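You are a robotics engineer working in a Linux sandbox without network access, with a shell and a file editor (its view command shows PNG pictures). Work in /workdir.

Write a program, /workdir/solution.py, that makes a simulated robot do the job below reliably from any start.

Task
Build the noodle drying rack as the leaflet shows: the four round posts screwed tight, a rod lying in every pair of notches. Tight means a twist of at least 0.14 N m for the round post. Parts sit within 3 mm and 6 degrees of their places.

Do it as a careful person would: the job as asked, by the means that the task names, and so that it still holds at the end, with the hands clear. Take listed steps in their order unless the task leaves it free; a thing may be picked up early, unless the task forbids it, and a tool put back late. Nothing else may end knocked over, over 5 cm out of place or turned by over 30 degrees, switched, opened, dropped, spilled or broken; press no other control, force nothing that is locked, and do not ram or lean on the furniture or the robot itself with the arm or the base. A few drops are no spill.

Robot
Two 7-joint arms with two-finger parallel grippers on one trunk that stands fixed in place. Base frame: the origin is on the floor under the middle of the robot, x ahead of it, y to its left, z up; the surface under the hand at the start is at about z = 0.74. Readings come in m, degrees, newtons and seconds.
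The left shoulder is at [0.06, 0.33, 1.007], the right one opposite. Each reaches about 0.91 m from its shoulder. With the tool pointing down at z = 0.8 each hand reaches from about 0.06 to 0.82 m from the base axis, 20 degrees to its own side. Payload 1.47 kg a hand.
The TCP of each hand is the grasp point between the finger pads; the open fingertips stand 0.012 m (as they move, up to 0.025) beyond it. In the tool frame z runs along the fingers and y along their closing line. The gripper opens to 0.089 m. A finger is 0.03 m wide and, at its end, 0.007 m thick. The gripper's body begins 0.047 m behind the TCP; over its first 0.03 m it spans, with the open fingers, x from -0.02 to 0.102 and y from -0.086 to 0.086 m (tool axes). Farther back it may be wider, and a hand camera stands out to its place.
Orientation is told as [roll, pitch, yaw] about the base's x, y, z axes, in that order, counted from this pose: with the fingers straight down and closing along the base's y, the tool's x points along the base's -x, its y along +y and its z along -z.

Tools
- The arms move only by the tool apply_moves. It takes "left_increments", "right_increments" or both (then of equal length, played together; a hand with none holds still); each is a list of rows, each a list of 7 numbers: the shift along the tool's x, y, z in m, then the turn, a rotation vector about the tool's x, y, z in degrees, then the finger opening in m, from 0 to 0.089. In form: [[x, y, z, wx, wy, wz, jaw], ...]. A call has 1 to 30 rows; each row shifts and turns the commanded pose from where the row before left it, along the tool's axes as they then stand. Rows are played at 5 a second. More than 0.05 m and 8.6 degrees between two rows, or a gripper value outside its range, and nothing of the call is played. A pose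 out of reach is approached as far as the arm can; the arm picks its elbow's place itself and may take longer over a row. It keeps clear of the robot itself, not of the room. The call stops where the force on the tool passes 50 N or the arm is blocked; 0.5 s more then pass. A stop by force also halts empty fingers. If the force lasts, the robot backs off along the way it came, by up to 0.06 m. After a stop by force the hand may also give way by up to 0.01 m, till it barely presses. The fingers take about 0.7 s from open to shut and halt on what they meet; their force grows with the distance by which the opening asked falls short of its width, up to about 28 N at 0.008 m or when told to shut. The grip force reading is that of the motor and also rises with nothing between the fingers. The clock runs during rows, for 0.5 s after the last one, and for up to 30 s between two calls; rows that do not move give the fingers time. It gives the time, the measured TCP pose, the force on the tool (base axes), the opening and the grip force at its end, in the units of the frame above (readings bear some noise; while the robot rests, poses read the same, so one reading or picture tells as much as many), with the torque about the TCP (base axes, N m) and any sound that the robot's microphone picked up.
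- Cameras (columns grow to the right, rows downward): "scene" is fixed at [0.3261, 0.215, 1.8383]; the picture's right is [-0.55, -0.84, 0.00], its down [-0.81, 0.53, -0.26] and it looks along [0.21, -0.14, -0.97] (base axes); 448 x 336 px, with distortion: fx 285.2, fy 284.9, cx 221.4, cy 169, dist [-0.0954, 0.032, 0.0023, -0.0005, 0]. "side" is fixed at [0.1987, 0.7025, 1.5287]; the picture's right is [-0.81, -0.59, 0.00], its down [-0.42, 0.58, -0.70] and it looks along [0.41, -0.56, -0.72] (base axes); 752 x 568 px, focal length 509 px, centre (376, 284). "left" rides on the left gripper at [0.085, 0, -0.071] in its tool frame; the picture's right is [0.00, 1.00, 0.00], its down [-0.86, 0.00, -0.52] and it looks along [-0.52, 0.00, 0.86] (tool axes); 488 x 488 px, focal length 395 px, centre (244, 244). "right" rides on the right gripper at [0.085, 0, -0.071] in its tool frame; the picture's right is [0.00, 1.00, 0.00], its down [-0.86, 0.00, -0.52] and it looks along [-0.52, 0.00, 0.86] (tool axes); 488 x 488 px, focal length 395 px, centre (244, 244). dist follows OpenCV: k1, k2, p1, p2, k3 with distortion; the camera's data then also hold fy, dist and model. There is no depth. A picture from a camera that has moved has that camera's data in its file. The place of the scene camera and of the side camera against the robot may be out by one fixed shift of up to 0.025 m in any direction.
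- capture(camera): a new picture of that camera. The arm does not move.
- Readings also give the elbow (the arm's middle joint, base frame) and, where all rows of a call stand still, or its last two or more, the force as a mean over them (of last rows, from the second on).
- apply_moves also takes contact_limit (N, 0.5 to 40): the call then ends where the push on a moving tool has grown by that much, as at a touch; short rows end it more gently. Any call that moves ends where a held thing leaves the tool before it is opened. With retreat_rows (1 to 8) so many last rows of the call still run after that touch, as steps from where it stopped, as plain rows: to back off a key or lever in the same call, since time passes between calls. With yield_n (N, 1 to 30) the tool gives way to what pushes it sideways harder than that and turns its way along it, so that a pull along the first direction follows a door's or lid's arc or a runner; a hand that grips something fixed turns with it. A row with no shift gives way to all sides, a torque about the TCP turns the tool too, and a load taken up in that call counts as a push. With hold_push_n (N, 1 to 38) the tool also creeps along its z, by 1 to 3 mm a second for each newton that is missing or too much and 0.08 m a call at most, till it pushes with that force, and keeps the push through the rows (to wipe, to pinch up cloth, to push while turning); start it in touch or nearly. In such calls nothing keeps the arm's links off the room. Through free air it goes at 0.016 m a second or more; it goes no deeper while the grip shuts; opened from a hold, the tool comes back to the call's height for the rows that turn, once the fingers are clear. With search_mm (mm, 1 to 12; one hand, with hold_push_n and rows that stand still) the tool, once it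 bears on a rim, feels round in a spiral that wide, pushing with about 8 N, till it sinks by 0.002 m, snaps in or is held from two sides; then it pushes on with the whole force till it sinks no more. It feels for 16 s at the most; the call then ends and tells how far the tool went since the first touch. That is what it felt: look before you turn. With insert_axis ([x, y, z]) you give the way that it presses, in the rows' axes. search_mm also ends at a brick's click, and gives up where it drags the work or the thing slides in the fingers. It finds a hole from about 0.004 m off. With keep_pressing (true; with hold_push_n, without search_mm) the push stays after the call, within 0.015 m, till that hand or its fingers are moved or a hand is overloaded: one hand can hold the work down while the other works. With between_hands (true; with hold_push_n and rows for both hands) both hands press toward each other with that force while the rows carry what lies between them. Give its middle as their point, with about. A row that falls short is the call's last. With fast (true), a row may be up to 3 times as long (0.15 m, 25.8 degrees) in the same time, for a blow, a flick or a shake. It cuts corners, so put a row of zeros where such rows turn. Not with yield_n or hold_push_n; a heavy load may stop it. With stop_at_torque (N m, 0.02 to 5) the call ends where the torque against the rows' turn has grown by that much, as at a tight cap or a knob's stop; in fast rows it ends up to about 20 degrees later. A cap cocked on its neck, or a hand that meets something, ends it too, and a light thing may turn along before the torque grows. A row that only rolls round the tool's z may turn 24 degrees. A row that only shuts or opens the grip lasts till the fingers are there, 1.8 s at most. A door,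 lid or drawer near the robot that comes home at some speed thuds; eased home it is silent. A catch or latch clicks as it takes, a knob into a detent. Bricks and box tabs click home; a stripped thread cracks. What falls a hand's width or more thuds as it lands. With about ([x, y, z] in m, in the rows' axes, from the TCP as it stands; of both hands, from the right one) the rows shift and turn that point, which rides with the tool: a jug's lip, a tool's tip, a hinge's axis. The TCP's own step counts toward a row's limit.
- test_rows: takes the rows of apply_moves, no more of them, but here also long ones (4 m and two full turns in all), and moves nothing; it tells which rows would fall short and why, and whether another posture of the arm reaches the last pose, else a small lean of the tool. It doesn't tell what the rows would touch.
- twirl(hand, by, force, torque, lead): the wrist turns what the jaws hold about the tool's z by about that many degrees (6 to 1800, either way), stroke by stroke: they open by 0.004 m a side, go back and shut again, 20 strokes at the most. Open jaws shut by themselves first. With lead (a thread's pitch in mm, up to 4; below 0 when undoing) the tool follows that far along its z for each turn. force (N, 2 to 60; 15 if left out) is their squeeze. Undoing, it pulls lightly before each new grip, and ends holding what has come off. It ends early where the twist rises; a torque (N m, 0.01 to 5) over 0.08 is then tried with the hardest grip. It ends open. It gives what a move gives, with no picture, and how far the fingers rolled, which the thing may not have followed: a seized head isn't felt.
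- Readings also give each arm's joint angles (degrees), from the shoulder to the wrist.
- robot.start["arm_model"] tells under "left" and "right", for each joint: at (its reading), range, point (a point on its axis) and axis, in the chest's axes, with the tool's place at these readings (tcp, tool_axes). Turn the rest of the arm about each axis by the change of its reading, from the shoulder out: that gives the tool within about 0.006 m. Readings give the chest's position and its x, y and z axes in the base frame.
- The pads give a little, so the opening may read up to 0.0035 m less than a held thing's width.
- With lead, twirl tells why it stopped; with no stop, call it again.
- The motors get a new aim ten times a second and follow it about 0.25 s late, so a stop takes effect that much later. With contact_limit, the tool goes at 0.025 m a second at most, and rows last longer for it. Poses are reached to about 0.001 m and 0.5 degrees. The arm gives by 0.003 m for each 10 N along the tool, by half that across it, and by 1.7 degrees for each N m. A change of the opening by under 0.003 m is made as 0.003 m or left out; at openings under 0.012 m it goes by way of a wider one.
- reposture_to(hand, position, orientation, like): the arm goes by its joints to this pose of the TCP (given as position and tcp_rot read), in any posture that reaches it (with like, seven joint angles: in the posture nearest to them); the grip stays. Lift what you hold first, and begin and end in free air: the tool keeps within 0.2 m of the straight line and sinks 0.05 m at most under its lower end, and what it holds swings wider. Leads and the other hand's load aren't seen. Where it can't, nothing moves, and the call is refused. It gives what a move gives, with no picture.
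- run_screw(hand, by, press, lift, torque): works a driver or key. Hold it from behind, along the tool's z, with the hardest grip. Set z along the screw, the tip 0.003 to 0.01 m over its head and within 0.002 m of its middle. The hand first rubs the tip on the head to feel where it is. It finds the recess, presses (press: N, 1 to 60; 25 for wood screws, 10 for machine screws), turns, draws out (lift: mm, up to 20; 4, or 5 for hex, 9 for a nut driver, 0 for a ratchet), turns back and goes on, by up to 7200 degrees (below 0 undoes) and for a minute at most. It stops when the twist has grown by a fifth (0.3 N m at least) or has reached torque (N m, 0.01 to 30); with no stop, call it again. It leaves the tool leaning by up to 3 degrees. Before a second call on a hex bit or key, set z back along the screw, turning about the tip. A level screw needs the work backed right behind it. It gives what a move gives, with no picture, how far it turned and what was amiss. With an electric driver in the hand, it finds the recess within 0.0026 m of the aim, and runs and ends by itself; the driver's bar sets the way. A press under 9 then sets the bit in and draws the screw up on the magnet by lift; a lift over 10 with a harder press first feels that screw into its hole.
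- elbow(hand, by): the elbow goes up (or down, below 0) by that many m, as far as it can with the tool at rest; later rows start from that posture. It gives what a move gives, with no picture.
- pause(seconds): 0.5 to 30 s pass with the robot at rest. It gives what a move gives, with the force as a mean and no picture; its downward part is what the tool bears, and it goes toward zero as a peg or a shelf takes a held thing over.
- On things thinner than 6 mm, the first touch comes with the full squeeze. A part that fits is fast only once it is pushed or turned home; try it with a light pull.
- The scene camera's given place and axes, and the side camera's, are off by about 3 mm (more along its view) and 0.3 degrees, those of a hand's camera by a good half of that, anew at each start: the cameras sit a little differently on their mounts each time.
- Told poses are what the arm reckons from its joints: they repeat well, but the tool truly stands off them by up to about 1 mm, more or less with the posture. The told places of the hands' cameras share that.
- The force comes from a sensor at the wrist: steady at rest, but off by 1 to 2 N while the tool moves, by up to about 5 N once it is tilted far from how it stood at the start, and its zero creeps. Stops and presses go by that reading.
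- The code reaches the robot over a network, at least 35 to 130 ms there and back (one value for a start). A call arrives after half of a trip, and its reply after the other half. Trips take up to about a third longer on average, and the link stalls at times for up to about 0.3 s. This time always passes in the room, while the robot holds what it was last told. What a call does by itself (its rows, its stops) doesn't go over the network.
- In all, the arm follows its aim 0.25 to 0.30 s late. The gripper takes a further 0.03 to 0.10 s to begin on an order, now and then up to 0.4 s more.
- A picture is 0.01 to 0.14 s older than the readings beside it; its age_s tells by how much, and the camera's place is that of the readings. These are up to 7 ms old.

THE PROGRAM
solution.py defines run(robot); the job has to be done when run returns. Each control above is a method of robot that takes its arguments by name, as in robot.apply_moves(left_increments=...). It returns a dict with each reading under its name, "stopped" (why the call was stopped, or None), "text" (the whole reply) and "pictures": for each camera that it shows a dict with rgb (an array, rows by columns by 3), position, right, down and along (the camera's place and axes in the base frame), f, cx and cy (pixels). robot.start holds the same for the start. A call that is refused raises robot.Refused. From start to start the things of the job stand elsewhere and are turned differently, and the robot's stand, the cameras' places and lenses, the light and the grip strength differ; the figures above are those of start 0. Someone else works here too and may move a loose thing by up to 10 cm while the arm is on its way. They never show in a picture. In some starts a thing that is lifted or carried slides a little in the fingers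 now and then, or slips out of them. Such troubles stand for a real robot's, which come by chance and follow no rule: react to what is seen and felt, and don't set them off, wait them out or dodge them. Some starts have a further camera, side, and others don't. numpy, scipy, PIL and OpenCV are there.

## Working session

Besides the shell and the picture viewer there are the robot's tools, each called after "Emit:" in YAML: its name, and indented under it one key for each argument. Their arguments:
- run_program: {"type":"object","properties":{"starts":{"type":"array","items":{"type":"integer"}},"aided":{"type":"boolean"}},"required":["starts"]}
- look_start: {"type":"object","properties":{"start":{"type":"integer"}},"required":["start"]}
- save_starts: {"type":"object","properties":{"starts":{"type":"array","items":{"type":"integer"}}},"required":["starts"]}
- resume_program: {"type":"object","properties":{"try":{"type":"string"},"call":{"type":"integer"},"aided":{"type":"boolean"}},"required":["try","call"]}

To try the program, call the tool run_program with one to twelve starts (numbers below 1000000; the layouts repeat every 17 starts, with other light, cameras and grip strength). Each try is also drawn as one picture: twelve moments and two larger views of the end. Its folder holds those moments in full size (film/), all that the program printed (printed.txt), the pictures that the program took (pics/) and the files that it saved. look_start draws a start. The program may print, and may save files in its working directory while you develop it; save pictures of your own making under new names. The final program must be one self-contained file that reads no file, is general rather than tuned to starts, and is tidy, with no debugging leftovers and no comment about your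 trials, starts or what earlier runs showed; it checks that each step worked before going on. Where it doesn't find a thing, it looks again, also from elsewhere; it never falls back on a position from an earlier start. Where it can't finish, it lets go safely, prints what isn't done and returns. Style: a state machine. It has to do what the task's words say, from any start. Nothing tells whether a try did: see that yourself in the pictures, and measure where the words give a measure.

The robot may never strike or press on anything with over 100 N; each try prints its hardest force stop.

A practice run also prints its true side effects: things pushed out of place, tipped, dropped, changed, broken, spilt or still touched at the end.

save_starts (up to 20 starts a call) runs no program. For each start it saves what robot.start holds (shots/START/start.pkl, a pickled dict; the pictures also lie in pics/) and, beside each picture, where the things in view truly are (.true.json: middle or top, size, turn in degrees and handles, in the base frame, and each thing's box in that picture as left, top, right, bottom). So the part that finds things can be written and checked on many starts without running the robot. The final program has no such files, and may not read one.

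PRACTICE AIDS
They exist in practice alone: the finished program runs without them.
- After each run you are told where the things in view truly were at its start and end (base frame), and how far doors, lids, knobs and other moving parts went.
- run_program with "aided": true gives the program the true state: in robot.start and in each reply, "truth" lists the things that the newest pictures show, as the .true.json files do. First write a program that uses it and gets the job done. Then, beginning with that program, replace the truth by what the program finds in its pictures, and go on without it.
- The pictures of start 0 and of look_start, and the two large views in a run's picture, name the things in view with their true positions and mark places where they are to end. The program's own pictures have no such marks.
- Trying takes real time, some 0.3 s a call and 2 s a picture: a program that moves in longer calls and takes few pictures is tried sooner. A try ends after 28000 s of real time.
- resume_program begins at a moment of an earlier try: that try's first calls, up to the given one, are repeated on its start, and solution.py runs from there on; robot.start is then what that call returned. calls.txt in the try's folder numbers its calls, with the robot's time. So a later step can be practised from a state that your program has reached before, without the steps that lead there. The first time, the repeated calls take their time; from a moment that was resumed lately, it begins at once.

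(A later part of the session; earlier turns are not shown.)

```bash
cd /workdir; cat dev/r2.py dev/slib.py dev/u6.py dev/sim.py; cat dev/drop.py; ls dev/ts_027*; ps aux | grep r2.py | head
```

```text
"""r2.py run upto -> pickles every take_stock call (scene before, views) into dev/ts_<run>_<call>.pkl"""
import sys; sys.path.insert(0,'/workdir/dev')
import replay,pickle,numpy as np,io,contextlib,cv2
run,upto=sys.argv[1],int(sys.argv[2])
m,robot=replay.load('/workdir/runs/'+run,upto=upto)
P=lambda p:(p.shape.name,p.pose) if p else None
vi=m.View.__init__
def init(s,picture,in_hand,camera,mount,balance):
    vi(s,picture,in_hand,camera,mount,balance); s.src=({**picture,'rgb':cv2.imencode('.png',picture['rgb'])[1]},in_hand[0].pose,in_hand[0].opening,camera,mount,balance)
m.View.__init__=init
fi=m.fingers
def fingers(tool,opening):
    p=fi(tool,opening); p.opening=opening; return p
m.fingers=fingers
import re
lines=open(f'/workdir/runs/{run}/log.txt').read().split('\n')
drops=[int(l.split()[0]) for l in lines if 'PRINT DROP' in l]
class R:
    def random(s):
        nxt=[d for d in drops if d>robot.i]
        if not nxt: return 1.0
        between=[l for l in lines if l[:4].strip().isdigit() and robot.i<int(l.split()[0])<nxt[0] and re.search(r' (SEAT|SURVEY|CHOOSE|RECOVER) ',l)]
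        return 1.0 if between else 0.0
    def integers(s,lo,hi):
        d=[d for d in drops if d>robot.i][0]
        return sum(len(next(iter(k.values()))) for n,k,r in robot.calls[robot.i:d-1])
if hasattr(m,'RNG'): m.RNG=R()
ts=m.Scene.take_stock
def take(sc,views):
    d=dict(base=sc.base.pose,loose=[P(p) for p in sc.loose],slots=[(P(s.part),s.tight) for s in sc.slots],holders=sc.holders,ground=sc.ground and sc.ground.__dict__,views=[v.src for v in views])
    pickle.dump(d,open(f'/workdir/dev/ts_{run}_{robot.i}.pkl','wb'))
    if robot.i>=upto: raise KeyboardInterrupt
    ts(sc,views)
m.Scene.take_stock=take
with contextlib.redirect_stdout(io.StringIO()): m.run(robot,dump=False)
exec(open('/workdir/dev/vlib.py').read())
SH={s.name:s for s in (BASE,SQUARE_POST,ROUND_POST,RAIL,ROD)}
class FakeRobot: start={'left_width':0.089,'right_width':0.089,'left_tcp_rot':[0,0,0],'right_tcp_rot':[0,0,0],'left_position':[.4,.1,1.1],'right_position':[.4,-.1,1.1]}
arms=[Arm(FakeRobot,'right'),Arm(FakeRobot,'left')]
def saved_scene(name):
    d=load(f'/workdir/dev/sc_{name}.pkl'); sc=Scene(); sc.base=Part(BASE,d['base']); sc.loose=[Part(SH[n],p) for n,p in d['loose']]; sc.holders=d['holders']
    sc.ground=Ground.__new__(Ground); sc.ground.__dict__=d['ground']
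    for s,(p,t) in zip(sc.slots,d['slots']):
        if p: s.part=Part(SH[p[0]],p[1]); s.tight=t
    return sc
def scene_of(s):
    b,L,h,g=load('/workdir/dev/scenes.pkl')[s]; sc=Scene(); sc.base=Part(BASE,b); sc.loose=[Part(SH[n],p) for n,p in L]; sc.holders=h
    sc.ground=Ground.__new__(Ground); sc.ground.__dict__=g; return sc
def plot(sc,f='v/a.png',extra=()):
    S=4; h=sc.ground.heights
    im=np.dstack([np.where(h>0.75,60,np.where(h>0.741,150,200))]*3).astype(np.uint8); im=cv2.resize(im,None,fx=2,fy=2,interpolation=cv2.INTER_NEAREST)
    px=lambda p:(int((p[1]+0.76)/0.001),int((p[0]-0.24)/0.001))
    cv2.polylines(im,[np.array([px(carried(sc.base.pose,(x*.15,y*.11,0))) for x,y in ((1,1),(1,-1),(-1,-1),(-1,1))])],True,(0,0,0))
    cv2.line(im,px((sc.ground.edge,-1)),px((sc.ground.edge,1)),(255,0,0))
    for b in sc.holders: cv2.circle(im,px(b),int(b[3]*1000),(255,255,0),1)
    for p in sc.others(sc.base)+list(extra):
        for b in p.balls(): cv2.circle(im,px(b),int(b[3]*1000),(0,0,255) if p in sc.loose else (0,160,0) if p in extra else (0,90,160),1)
    if os.path.exists(f): os.remove(f)
    cv2.imwrite(f,im[::-1,::-1])
def stock_case(name):
    d=load(f'/workdir/dev/ts_{name}.pkl'); sc=Scene(); sc.base=Part(BASE,d['base']); sc.loose=[Part(SH[n],p) for n,p in d['loose']]; sc.holders=d['holders']
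    if d['ground']: sc.ground=Ground.__new__(Ground); sc.ground.__dict__=d['ground']
    for s,(p,t) in zip(sc.slots,d['slots']):
        if p: s.part=Part(SH[p[0]],p[1]); s.tight=t
    return sc,[View({**p,'rgb':cv2.imdecode(p['rgb'],1)},[fingers(t,w)],c,m,b) for p,t,w,c,m,b in d['views']]
exec(open('/workdir/dev/slib.py').read())
for name in sys.argv[1:]:
    sc,views=stock_case(name); t=time.time(); before=list(sc.loose)
    M=[]; ad=sc.admit
    def admit(m,l): M[:]=m; ad(m,l)
    sc.admit=admit
    sc.take_stock(views)
    print(f'{name} {time.time()-t:.0f}s miss {[sc.missing(k) for k in STOCK]}')
    for s,p in sorted(M,key=lambda m:-m[0])[:5]: print('    %.2f'%s,p.shape.name,p.middle,p.pose[:3,2],'ADMITTED' if p in sc.loose else '',flush=True)
    pickle.dump(dict(base=sc.base.pose,loose=[(p.shape.name,p.pose) for p in sc.loose],slots=[(s.part and (s.part.shape.name,s.part.pose),s.tight) for s in sc.slots],holders=sc.holders,ground=sc.ground.__dict__),open(f"dev/sc_{name}.pkl","wb"))
"""sim.py sc_name : plays the chooser offline from a saved scene, teleporting parts by the plans"""
exec(open('/workdir/dev/slib.py').read())
def play(sc,steps=30,verbose=True):
    b=Builder.__new__(Builder); b.arms=list(arms); b.scene=sc; b.inspected=9; b.halts=0
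    b.use=lambda arm:(b.arms.reverse() if arm is not b.arm else None)
    for a in arms: a.can_follow=lambda g:True
    for k in range(steps):
        b.inspected=9; t=time.time(); st=b.choose()
        if st is State.TIGHTEN: b.slot.tight=True; continue
        if st is not State.APPROACH: 
            if verbose: print(st,'%.0fs'%(time.time()-t))
            return st
        p=b.plan; pick=p.part.pose@inverse(p.grip)
        if verbose: print(b.slot.step,b.purpose.name,p.arm.name,p.part.shape.name,np.round(p.part.middle,3),'->',np.round(Part(p.part.shape,p.goal).middle,3),'lean %.0f'%length(lean_of(pick)),'%.0fs'%(time.time()-t),flush=True)
        sc.forget(p.part)
        if b.purpose in (State.CARRY,State.ADJUST): b.slot.fill(Part(p.part.shape,p.goal))
        else: sc.loose.append(Part(p.part.shape,come_to_rest(p.part.shape,p.goal) if b.purpose is State.PUT_DOWN else p.goal))
if __name__=='__main__':
    name=sys.argv[1]
    if os.path.exists(f'dev/sc_{name}.pkl'): sc=saved_scene(name)
    else:
        sc,views=stock_case(name); sc.take_stock(views)
        pickle.dump(dict(base=sc.base.pose,loose=[(p.shape.name,p.pose) for p in sc.loose],slots=[(s.part and (s.part.shape.name,s.part.pose),s.tight) for s in sc.slots],holders=sc.holders,ground=sc.ground.__dict__),open(f"dev/sc_{name}.pkl","wb"))
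    plot(sc)
    print([(p.shape.name,np.round(p.middle,3).tolist(),np.round(p.pose[:3,2],2).tolist()) for p in sc.loose if sc.is_astray(p)], [sc.missing(k) for k in STOCK])
    play(sc,int(sys.argv[2]) if len(sys.argv)>2 else 30)

# ==== DEV: deliberate drops, to practise the recovery
MAX_SURVEYS, MAX_HALTS = 40, 40
RNG = np.random.default_rng(None)
DROP = {'armed': False, 'n': 0, 'p': 0.3}
_carry = Builder.carry
def carry(self):
    DROP['armed'] = self.slot.attempts == 1 and RNG.random() < {2: 0.3, 3: 0.35, 4: 0.12, 5: 0.55, 6: 0.45, 7: 0.2}[self.slot.step] and DROP['n'] < 10
    try:
        return _carry(self)
    finally:
        DROP['armed'] = False
Builder.carry = carry
_follow = Arm.follow
def follow(self, poses):
    if DROP['armed'] and self.load and len(poses) > 3:
        DROP['armed'] = False; DROP['n'] += 1
        k = int(RNG.integers(len(poses) // 6, len(poses) - 1)) + 1
        if k > 1: self.play(poses[:k - 1])
        self.jaw = self.read('width') + 0.005
        self.play(poses[k - 1:k + 3])
        print('DROP', self.load.shape.name, 'at', self.pose[:3, 3], 'edge %.3f' % BUILDER.scene.ground.edge)
        self.set_jaw(0.0)
        raise Halted('dropped on purpose')
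    return _follow(self, poses)
Arm.follow = follow
_shift_base = Builder.shift_base
def shift_base(self):
    sc = self.scene
    for shape in STOCK:
        for _ in range(max(sc.missing(shape), 0)):
            print('LOST', shape.name); STOCK[shape] -= 1
            gone = [[s for s in sc.slots if s.shape is shape and not s.part][-1]]
            for s in sc.slots:
                if any(g in s.supports for g in gone): gone.append(s)
            sc.slots = [s for s in sc.slots if s not in gone]
    return _shift_base(self)
Builder.shift_base = shift_base
dev/ts_027_start15_120.pkl
dev/ts_027_start15_52.pkl
dev/ts_027_start7_122.pkl
dev/ts_027_start7_52.pkl
agent    25697  0.0  0.0   4320  2648 ?        S    04:53   0:00 grep r2.py
```

```bash
cd /workdir; for s in 7 10 13 14 15; do echo == $s; grep -n "PRINT" runs/027_start$s/log.txt | cut -c1-200; done; ls runs/027_start7
```

```text
== 7
140:  83   190.2 PRINT DROP square post at [0.6166 0.2032 0.9066] edge 0.396
142:  84   191.2 PRINT stopped while trying to bring it over its place and look at both: dropped on purpose
145:  85   192.3 PRINT a square post slipped out of the fingers
237: 131   284.1 PRINT the rack is not where it was
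448: 241   533.6 PRINT DROP rail at [ 0.5903 -0.0511  0.9803] edge 0.396
450: 242   534.9 PRINT stopped while trying to bring it over its place and look at both: dropped on purpose
453: 243   535.9 PRINT a rail slipped out of the fingers
928: 499  1056.9 PRINT DROP round post at [0.6392 0.1687 1.016 ] edge 0.396
930: 500  1058.2 PRINT stopped while trying to bring it over its place and look at both: dropped on purpose
933: 501  1059.2 PRINT a round post slipped out of the fingers
1121: 615  1315.0 PRINT DROP round post at [ 0.6882 -0.2008  1.0172] edge 0.396
1123: 616  1316.3 PRINT stopped while trying to bring it over its place and look at both: dropped on purpose
1126: 617  1317.5 PRINT a round post slipped out of the fingers
1407: 812  1746.8 PRINT DROP round post at [ 0.5524 -0.083   1.0167] edge 0.396
1409: 813  1747.9 PRINT stopped while trying to bring it over its place and look at both: dropped on purpose
1412: 814  1748.9 PRINT a round post slipped out of the fingers
1797:1013  2123.0 PRINT step 6, rail at [-0.125, 0.0, 0.206] on the base: no way to get a part there
1870:1049  2177.0 PRINT step 6, rail at [-0.125, 0.0, 0.206] on the base: no way to get a part there
2028:1127  2348.8 PRINT step 6, rail at [-0.125, 0.0, 0.206] on the base: no way to get a part there
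2106:1167  2465.8 PRINT not done: step 6, rail at [-0.125, 0.0, 0.206] on the base is missing
== 10
167: 100   210.2 PRINT DROP square post at [ 0.693  -0.121   1.0089] edge 0.446
169: 101   211.3 PRINT stopped while trying to bring it over its place and look at both: dropped on purpose
172: 102   212.3 PRINT a square post slipped out of the fingers
381: 210   424.4 PRINT DROP rail at [ 0.5679 -0.0934  0.9809] edge 0.446
383: 211   425.4 PRINT stopped while trying to bring it over its place and look at both: dropped on purpose
386: 212   426.4 PRINT a rail slipped out of the fingers
532: 277   533.7 PRINT DROP rail at [ 0.5975 -0.2506  0.9232] edge 0.446
534: 278   534.7 PRINT stopped while trying to bring it over its place and look at both: dropped on purpose
537: 279   535.7 PRINT a rail slipped out of the fingers
723: 379   698.2 PRINT DROP rod at [0.6558 0.2798 1.0152] edge 0.446
725: 380   699.2 PRINT stopped while trying to bring it over its place and look at both: dropped on purpose
728: 381   700.2 PRINT a rod slipped out of the fingers
948: 507   918.3 PRINT DROP round post at [ 0.7239 -0.1341  1.0153] edge 0.446
950: 508   919.3 PRINT stopped while trying to bring it over its place and look at both: dropped on purpose
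953: 509   920.3 PRINT a round post slipped out of the fingers
1261: 747  1316.8 PRINT DROP round post at [ 0.6779 -0.046   1.0165] edge 0.446
1263: 748  1317.8 PRINT stopped while trying to bring it over its place and look at both: dropped on purpose
1266: 749  1318.8 PRINT a round post slipped out of the fingers
1343: 787  1366.8 PRINT not found: {'round post': 1}
1422: 824  1441.5 PRINT not found: {'round post': 1}
1496: 859  1518.9 PRINT not found: {'round post': 1}
1497: 859  1518.9 PRINT LOST round post
1745:1033  1924.1 PRINT DROP rail at [ 0.597  -0.3091  1.0278] edge 0.446
1747:1034  1925.1 PRINT stopped while trying to bring it over its place and look at both: dropped on purpose
1750:1035  1926.1 PRINT a rail slipped out of the fingers
1893:1100  2031.1 PRINT the rack is built
== 13
140:  78   179.6 PRINT DROP square post at [0.5055 0.1247 0.9843] edge 0.298
142:  79   180.6 PRINT stopped while trying to bring it over its place and look at both: dropped on purpose
145:  80   181.6 PRINT a square post slipped out of the fingers
222: 120   236.9 PRINT not found: {'square post': 1}
421: 222   440.3 PRINT DROP rail at [ 0.4684 -0.064   0.9814] edge 0.298
423: 223   441.5 PRINT stopped while trying to bring it over its place and look at both: dropped on purpose
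426: 224   442.5 PRINT a rail slipped out of the fingers
646: 335   646.2 PRINT stopped while trying to take the part: the fingers met something on the way down
962: 519   940.4 PRINT DROP round post at [0.5931 0.1175 1.0172] edge 0.298
964: 520   941.8 PRINT stopped while trying to bring it over its place and look at both: dropped on purpose
967: 521   942.8 PRINT a round post slipped out of the fingers
1314: 764  1511.2 PRINT DROP round post at [ 0.5523 -0.2532  1.0159] edge 0.298
1316: 765  1512.2 PRINT stopped while trying to bring it over its place and look at both: dropped on purpose
1319: 766  1513.3 PRINT a round post slipped out of the fingers
1661: 960  1857.7 PRINT a rail is not where it was seen
1874:1060  2039.2 PRINT DROP rod at [0.5088 0.3223 1.1271] edge 0.298
1876:1061  2040.2 PRINT stopped while trying to bring it over its place and look at both: dropped on purpose
1879:1062  2041.2 PRINT a rod slipped out of the fingers
2054:1160  2218.9 PRINT DROP rod at [0.4745 0.1296 1.13  ] edge 0.298
2056:1161  2219.9 PRINT stopped while trying to bring it over its place and look at both: dropped on purpose
2059:1162  2220.9 PRINT a rod slipped out of the fingers
2123:1201  2269.4 PRINT not found: {'rod': 1}
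2185:1238  2348.6 PRINT not found: {'rod': 1}
2248:1276  2428.3 PRINT not found: {'rod': 1}
2249:1276  2428.3 PRINT LOST rod
2341:1327  2545.7 PRINT the rack is built
== 14
189: 114   240.5 PRINT DROP square post at [ 0.6715 -0.1311  0.9392] edge 0.446
191: 115   241.5 PRINT stopped while trying to bring it over its place and look at both: dropped on purpose
194: 116   242.6 PRINT a square post slipped out of the fingers
499: 269   507.4 PRINT DROP rod at [ 0.5915 -0.0339  0.9994] edge 0.446
501: 270   508.4 PRINT stopped while trying to bring it over its place and look at both: dropped on purpose
504: 271   509.5 PRINT a rod slipped out of the fingers
764: 411   765.7 PRINT DROP round post at [0.6251 0.1441 1.0166] edge 0.446
766: 412   766.9 PRINT stopped while trying to bring it over its place and look at both: dropped on purpose
769: 413   767.9 PRINT a round post slipped out of the fingers
957: 531  1012.5 PRINT DROP round post at [ 0.6814 -0.1302  1.0153] edge 0.446
959: 532  1013.6 PRINT stopped while trying to bring it over its place and look at both: dropped on purpose
962: 533  1014.6 PRINT a round post slipped out of the fingers
1141: 647  1253.9 PRINT DROP round post at [ 0.6103 -0.04    1.0668] edge 0.446
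1143: 648  1255.1 PRINT stopped while trying to bring it over its place and look at both: dropped on purpose
1146: 649  1256.1 PRINT a round post slipped out of the fingers
1324: 762  1513.0 PRINT step 5, round post at [-0.125, 0.085, 0.111] on the base: no way to get a part there
1743: 974  1942.6 PRINT step 5, round post at [-0.125, 0.085, 0.111] on the base: no way to get a part there
1824:1013  2045.0 PRINT not done: step 4, rod at [0.0, -0.051, 0.117] on the base is out of its place
== 15
139:  79   174.2 PRINT DROP square post at [0.6235 0.0494 0.9086] edge 0.396
141:  80   175.5 PRINT stopped while trying to bring it over its place and look at both: dropped on purpose
144:  81   176.6 PRINT a square post slipped out of the fingers
298: 167   348.1 PRINT DROP square post at [ 0.6164 -0.1818  1.0071] edge 0.396
300: 168   349.5 PRINT stopped while trying to bring it over its place and look at both: dropped on purpose
303: 169   350.6 PRINT a square post slipped out of the fingers
430: 234   454.8 PRINT DROP square post at [ 0.6947 -0.2731  1.0328] edge 0.396
432: 235   456.1 PRINT stopped while trying to bring it over its place and look at both: dropped on purpose
435: 236   457.1 PRINT a square post slipped out of the fingers
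812: 441   844.0 PRINT DROP rod at [ 0.5241 -0.0389  1.0152] edge 0.396
814: 442   845.1 PRINT stopped while trying to bring it over its place and look at both: dropped on purpose
817: 443   846.1 PRINT a rod slipped out of the fingers
1036: 564  1083.2 PRINT stopped while trying to bring it over its place and look at both: row 1 steps farther than a row can; nothing moved
1039: 565  1084.8 PRINT a round post slipped out of the fingers
1246: 703  1370.6 PRINT DROP round post at [ 0.6389 -0.4828  0.9969] edge 0.396
1248: 704  1371.9 PRINT stopped while trying to bring it over its place and look at both: dropped on purpose
1251: 705  1373.0 PRINT a round post slipped out of the fingers
1525: 888  1801.3 PRINT DROP round post at [ 0.5183 -0.1957  1.0178] edge 0.396
1527: 889  1802.4 PRINT stopped while trying to bring it over its place and look at both: dropped on purpose
1530: 890  1803.5 PRINT a round post slipped out of the fingers
2052:1158  2286.7 PRINT DROP rod at [0.6042 0.3245 1.0858] edge 0.396
2054:1159  2287.8 PRINT stopped while trying to bring it over its place and look at both: dropped on purpose
2057:1160  2288.9 PRINT a rod slipped out of the fingers
2209:1244  2448.7 PRINT step 7, rod at [0.0, 0.017, 0.228] on the base: no way to get a part there
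2295:1295  2535.6 PRINT step 7, rod at [0.0, 0.017, 0.228] on the base: no way to get a part there
2353:1330  2589.0 PRINT step 7, rod at [0.0, 0.017, 0.228] on the base: no way to get a part there
2414:1368  2654.7 PRINT step 7, rod at [0.0, 0.017, 0.228] on the base: no way to get a part there
2477:1407  2732.0 PRINT not done: step 7, rod at [0.0, 0.017, 0.228] on the base is missing
calls.pkl
calls.txt
film
film.png
log.txt
pics
printed.txt
solution.py
```

```bash
cd /workdir; dev/lg 027_start15 555 567 260
```

```text
 555 1070.7 reposture left [0.363 0.4704 1.109] [5.0 14.1 -159.7] [-23.9 -38.9 -4.0 131.4 4.4 74.1 -8.3] 
 556 1070.7 APPROACH right step 5 round post at [0.125 -0.085 0.111]
 556 1070.7 plan right [ 0.6957 -0.5445 0.8027] cost 6.0 lean [14.1035 -5.1085] [11.3438 9.3871] grip [-0.0201 0. 0.0904] CARRY
 557 1074.0 r 12 p [0.6916 -0.5425 0.9014] [0.0 14.9 159.9] F [-0.2 -0.4 0.1] T [0.04 -0.03 0.0] w 0.0369 j [-20 2 3] 
 558 1074.0 fit round post 1 views 1 score 0.89 88 at [ 0.6957 -0.5445 0.8027] d [ 0.2 -0.1 0.1] [-0.1 0.1 -0. ]
 558 1074.0 GRASP right step 5 round post at [0.125 -0.085 0.111]
 559 1078.7 r 19 p [0.6922 -0.543 0.833] [0.0 15.0 159.9] F [0.1 -0.4 0.0] T [0.04 0.02 -0.01] w 0.0369 j [-20 1 3] cl4.0 
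 560 1078.7 fit round post 1 views 1 score 0.86 89 at [ 0.6959 -0.5446 0.8028] d [-0.2 0.5 0.2] [ 0. 0.1 -0. ]
 561 1080.0 r 1 p [0.6922 -0.543 0.8333] [0.0 15.1 159.9] F [0.1 -0.3 0.2] T [0.01 0.03 -0.01] w 0.022 j [-20 1 3] 
 562 1081.3 r 3 p [0.6918 -0.543 0.8675] [0.0 15.0 159.9] F [0.1 -0.5 -0.7] T [0.05 0.02 0.02] w 0.022 j [-20 1 3] 
 562 1081.3 CARRY right step 5 round post at [0.125 -0.085 0.111]
 563 1083.2 r 16 p [0.6916 -0.543 1.0] [0.0 15.1 159.9] F [0.2 0.0 0.4] T [-0.01 0.08 -0.03] w 0.0 j [-19 1 2] stopped in row 8 (right hand): the held thing left the tool; the commanded pose is now the ['heard: thud']
 564 1083.2 REFUSED apply_moves row 1 steps farther than a row can; nothing moved
 564 1083.2 PRINT stopped while trying to bring it over its place and look at both: row 1 steps farther than a row can; nothing moved
 564 1083.2 RECOVER right step 5 round post at [0.125 -0.085 0.111]
 565 1084.8 r 2 p [0.6919 -0.5432 0.9996] [0.0 15.0 159.9] F [0.0 0.0 0.0] T [-0.01 0.01 0.0] w 0.004 j [-19 1 2] 
 565 1084.8 PRINT a round post slipped out of the fingers
 566 1085.9 r 1 p [0.6919 -0.5431 0.9996] [0.0 15.0 159.9] F [0.0 0.1 0.2] T [-0.03 0.01 -0.01] w 0.0189 j [-19 1 2] 
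 567 1087.8 r 6 p [0.6916 -0.5433 1.069] [0.0 15.0 159.9] F [0.0 -0.4 0.0] T [0.04 0.0 0.0] w 0.0189 j [-19 1 2] 
 567 1087.8 SURVEY right step 5 round post at [0.125 -0.085 0.111]
```

View /workdir/runs/027_start7/film.png

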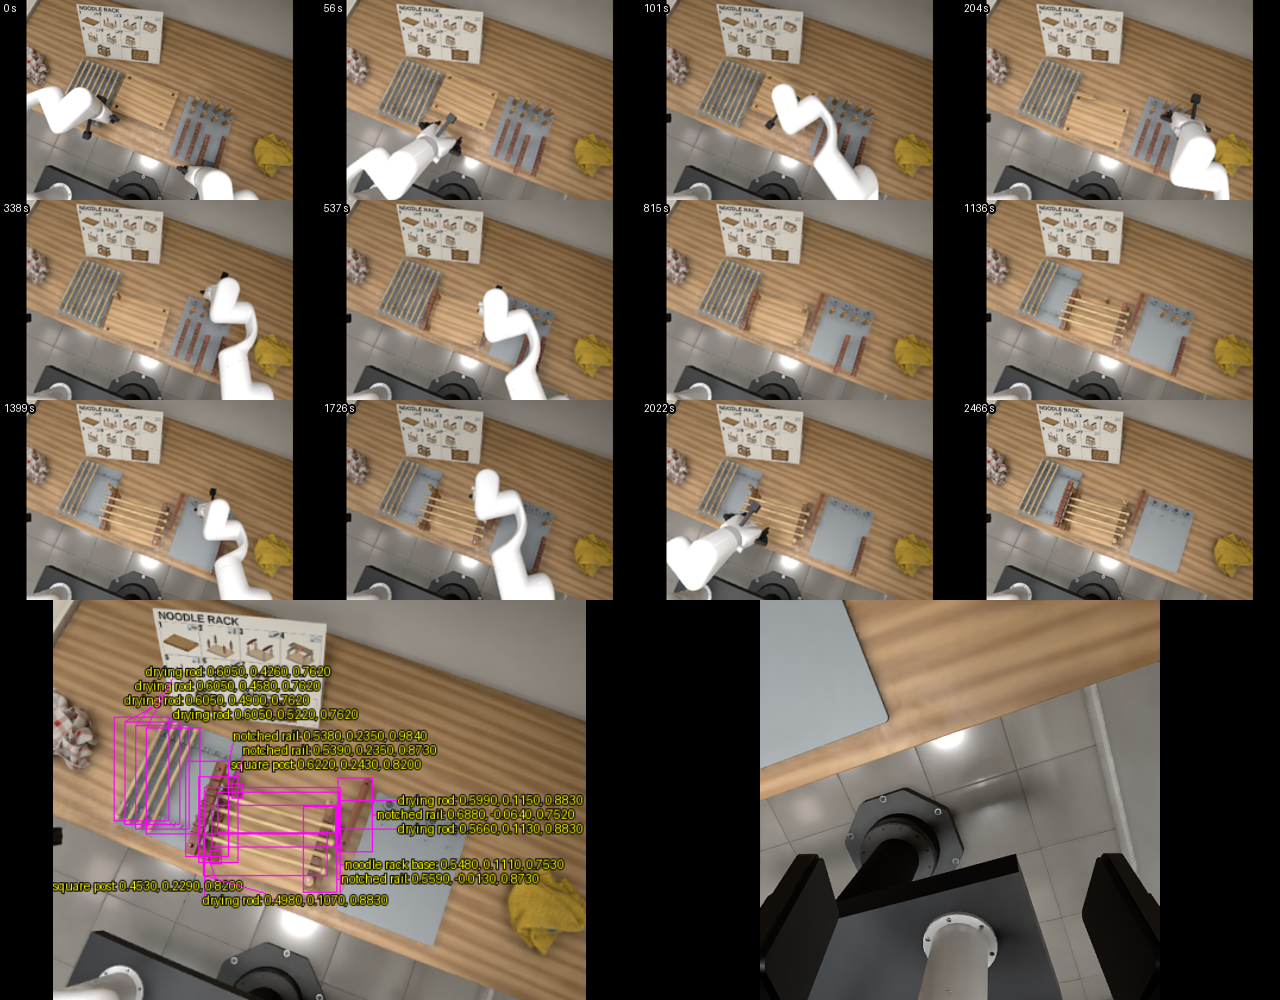

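View /workdir/runs/027_start10/film.png

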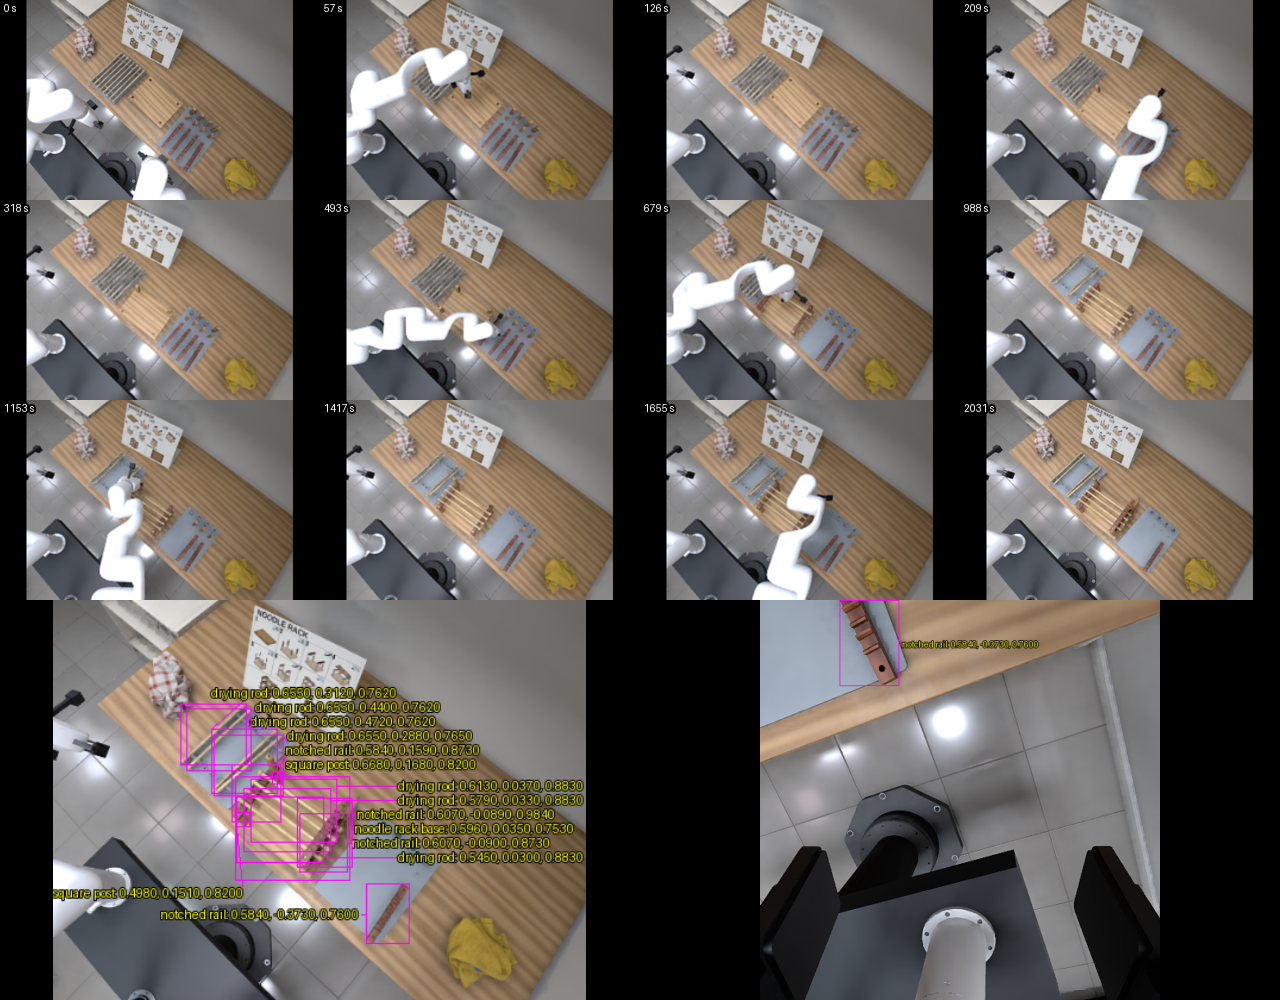

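```bash
cd /workdir; cat dev/mt.py; ls runs/027_start10/pics | sed -n 1,5p; ls dev/ts_027*
```

```text
"""mt.py run from to [cols] [scale] -> montage of captured pictures"""
import sys,pickle,cv2,numpy as np,os
run,a,b=sys.argv[1],int(sys.argv[2]),int(sys.argv[3]); cols=int(sys.argv[4]) if len(sys.argv)>4 else 4; sc=float(sys.argv[5]) if len(sys.argv)>5 else 0.8
first,calls=pickle.load(open(f'/workdir/runs/{run}/calls.pkl','rb')); ims=[]
for i,(n,k,r) in enumerate(calls,1):
    if a<=i<=b and n=='capture':
        im=cv2.imdecode(r['pictures'][k['camera']]['png'],1)[...,::-1]; im=cv2.resize(im,None,fx=sc,fy=sc,interpolation=cv2.INTER_AREA if sc<1 else cv2.INTER_CUBIC)
        cv2.putText(im,f'{i}{k["camera"][0]}',(4,16),0,0.5,(0,255,255),1); ims.append(im)
while len(ims)%cols: ims.append(ims[0]*0)
if os.path.exists('/workdir/v/a.png'): os.remove('/workdir/v/a.png')
cv2.imwrite('/workdir/v/a.png',np.vstack([np.hstack(ims[i:i+cols]) for i in range(0,len(ims),cols)]))
000_left.json
000_left.png
000_right.json
000_right.png
000_scene.json
dev/ts_027_start15_120.pkl
dev/ts_027_start15_207.pkl
dev/ts_027_start15_52.pkl
dev/ts_027_start7_122.pkl
dev/ts_027_start7_282.pkl
dev/ts_027_start7_52.pkl
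```

```bash
cd /workdir; python dev/mt.py 027_start10 778 787 2 1.3
```

```text
(no output)
```

View /workdir/v/a.png

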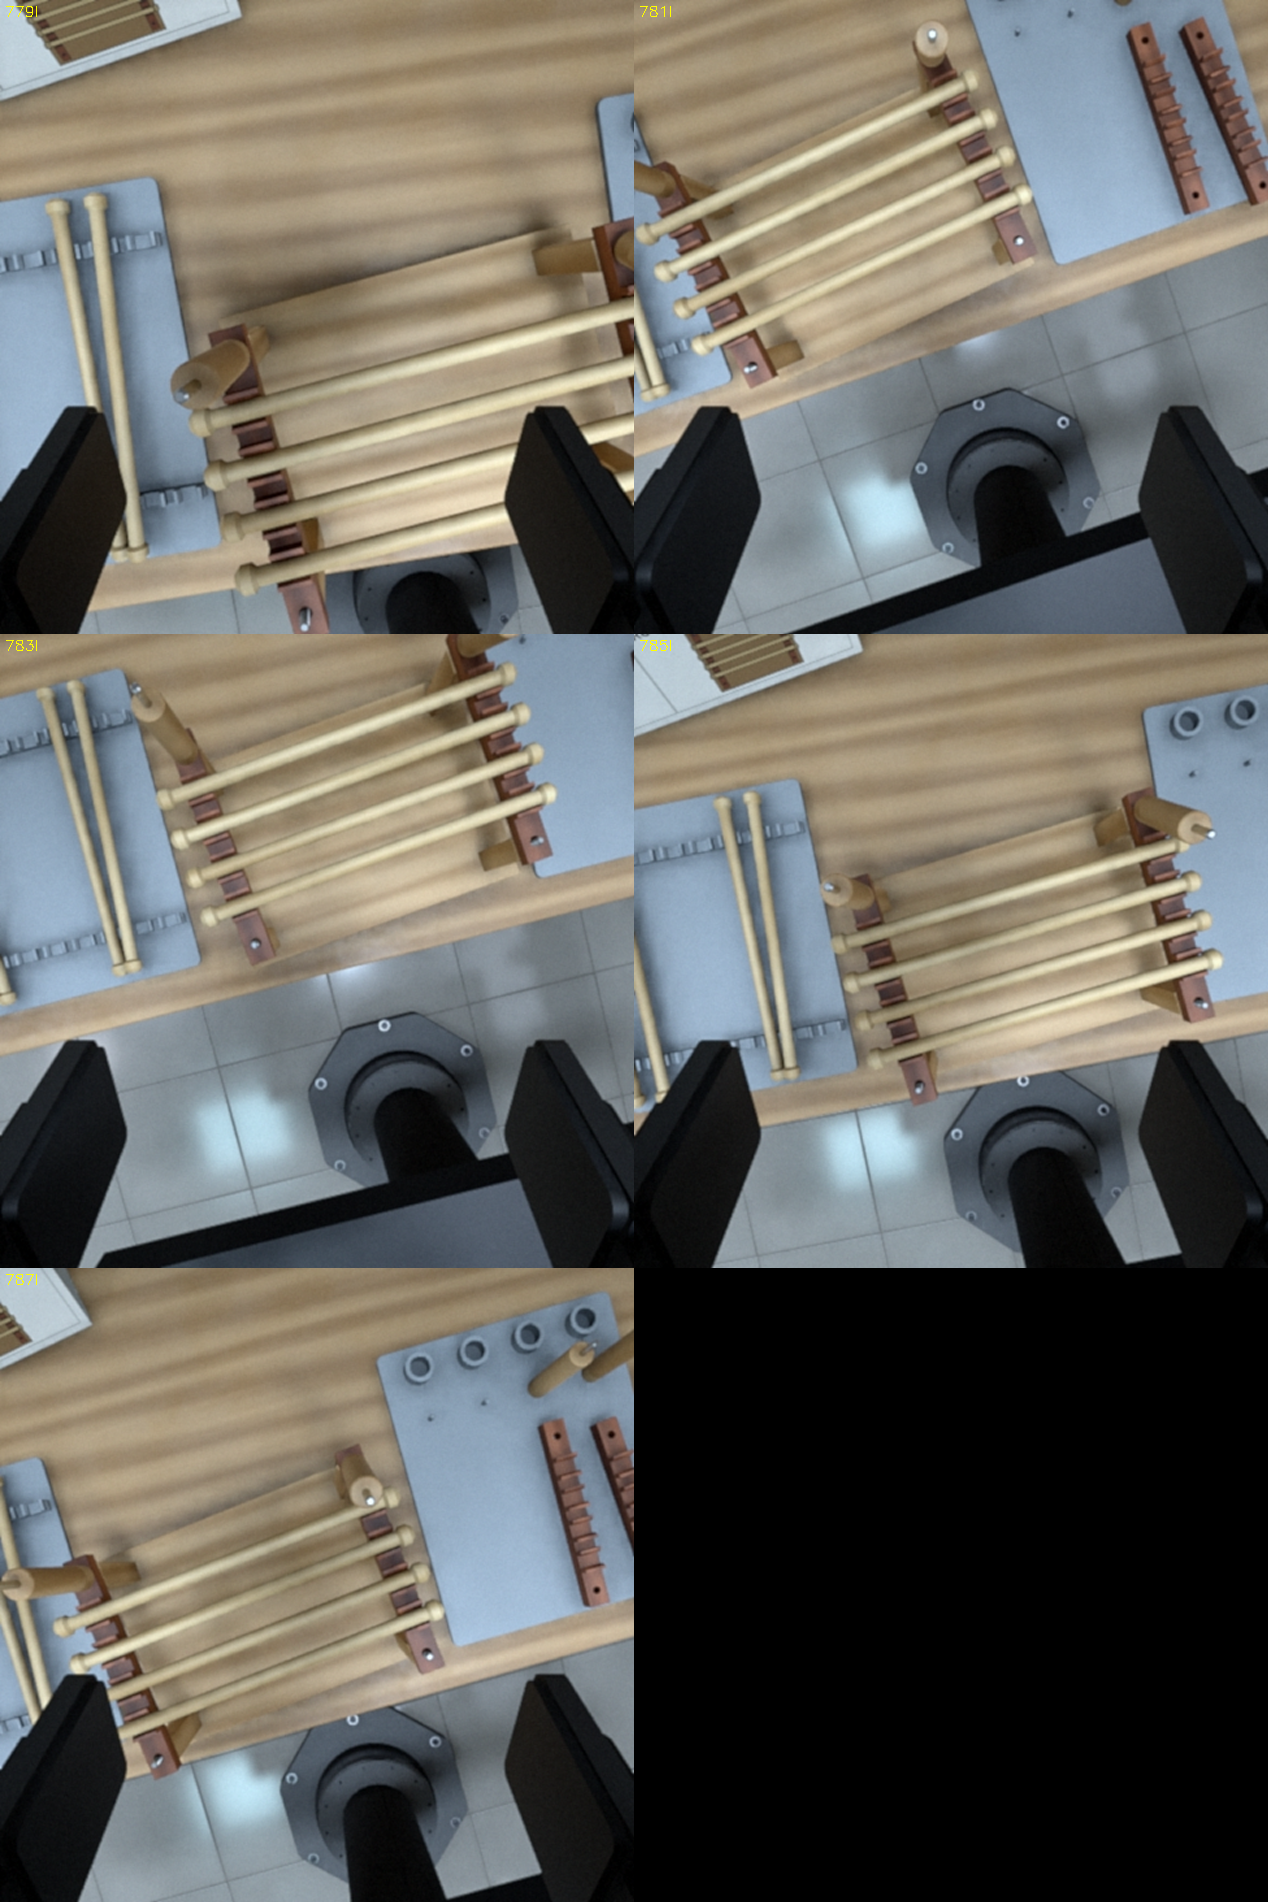

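```bash
cd /workdir; grep -n "PRINT\|CHOOSE\|TIGHTEN\|SURVEY" runs/027_start10/log.txt | awk -F: '$1>930 && $1<1520' | cut -c1-150; python dev/mt.py 027_start10 750 779 4 0.7
```

```text
931: 496   894.7 CHOOSE left step 4, rod at [0.0, 0.051, 0.117] on the base
948: 507   918.3 PRINT DROP round post at [ 0.7239 -0.1341  1.0153] edge 0.446
950: 508   919.3 PRINT stopped while trying to bring it over its place and look at both: dropped on purpose
953: 509   920.3 PRINT a round post slipped out of the fingers
956: 511   923.1 SURVEY right step 5, round post at [0.125, -0.085, 0.111] on the base
1031: 547   970.6 CHOOSE left step 5, round post at [0.125, -0.085, 0.111] on the base
1063: 566  1017.2 CHOOSE right step 5, round post at [0.125, -0.085, 0.111] on the base
1064: 566  1017.2 TIGHTEN right step 5, round post at [0.125, -0.085, 0.111] on the base
1246: 738  1300.0 CHOOSE right step 5, round post at [0.125, -0.085, 0.111] on the base
1261: 747  1316.8 PRINT DROP round post at [ 0.6779 -0.046   1.0165] edge 0.446
1263: 748  1317.8 PRINT stopped while trying to bring it over its place and look at both: dropped on purpose
1266: 749  1318.8 PRINT a round post slipped out of the fingers
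1269: 751  1321.8 SURVEY right step 5, round post at [-0.125, -0.085, 0.111] on the base
1343: 787  1366.8 PRINT not found: {'round post': 1}
1344: 787  1366.8 SURVEY left step 5, round post at [-0.125, -0.085, 0.111] on the base
1422: 824  1441.5 PRINT not found: {'round post': 1}
1423: 824  1441.5 SURVEY right step 5, round post at [-0.125, -0.085, 0.111] on the base
1496: 859  1518.9 PRINT not found: {'round post': 1}
1497: 859  1518.9 PRINT LOST round post
1499: 859  1518.9 CHOOSE left step 5, round post at [-0.125, -0.085, 0.111] on the base
```

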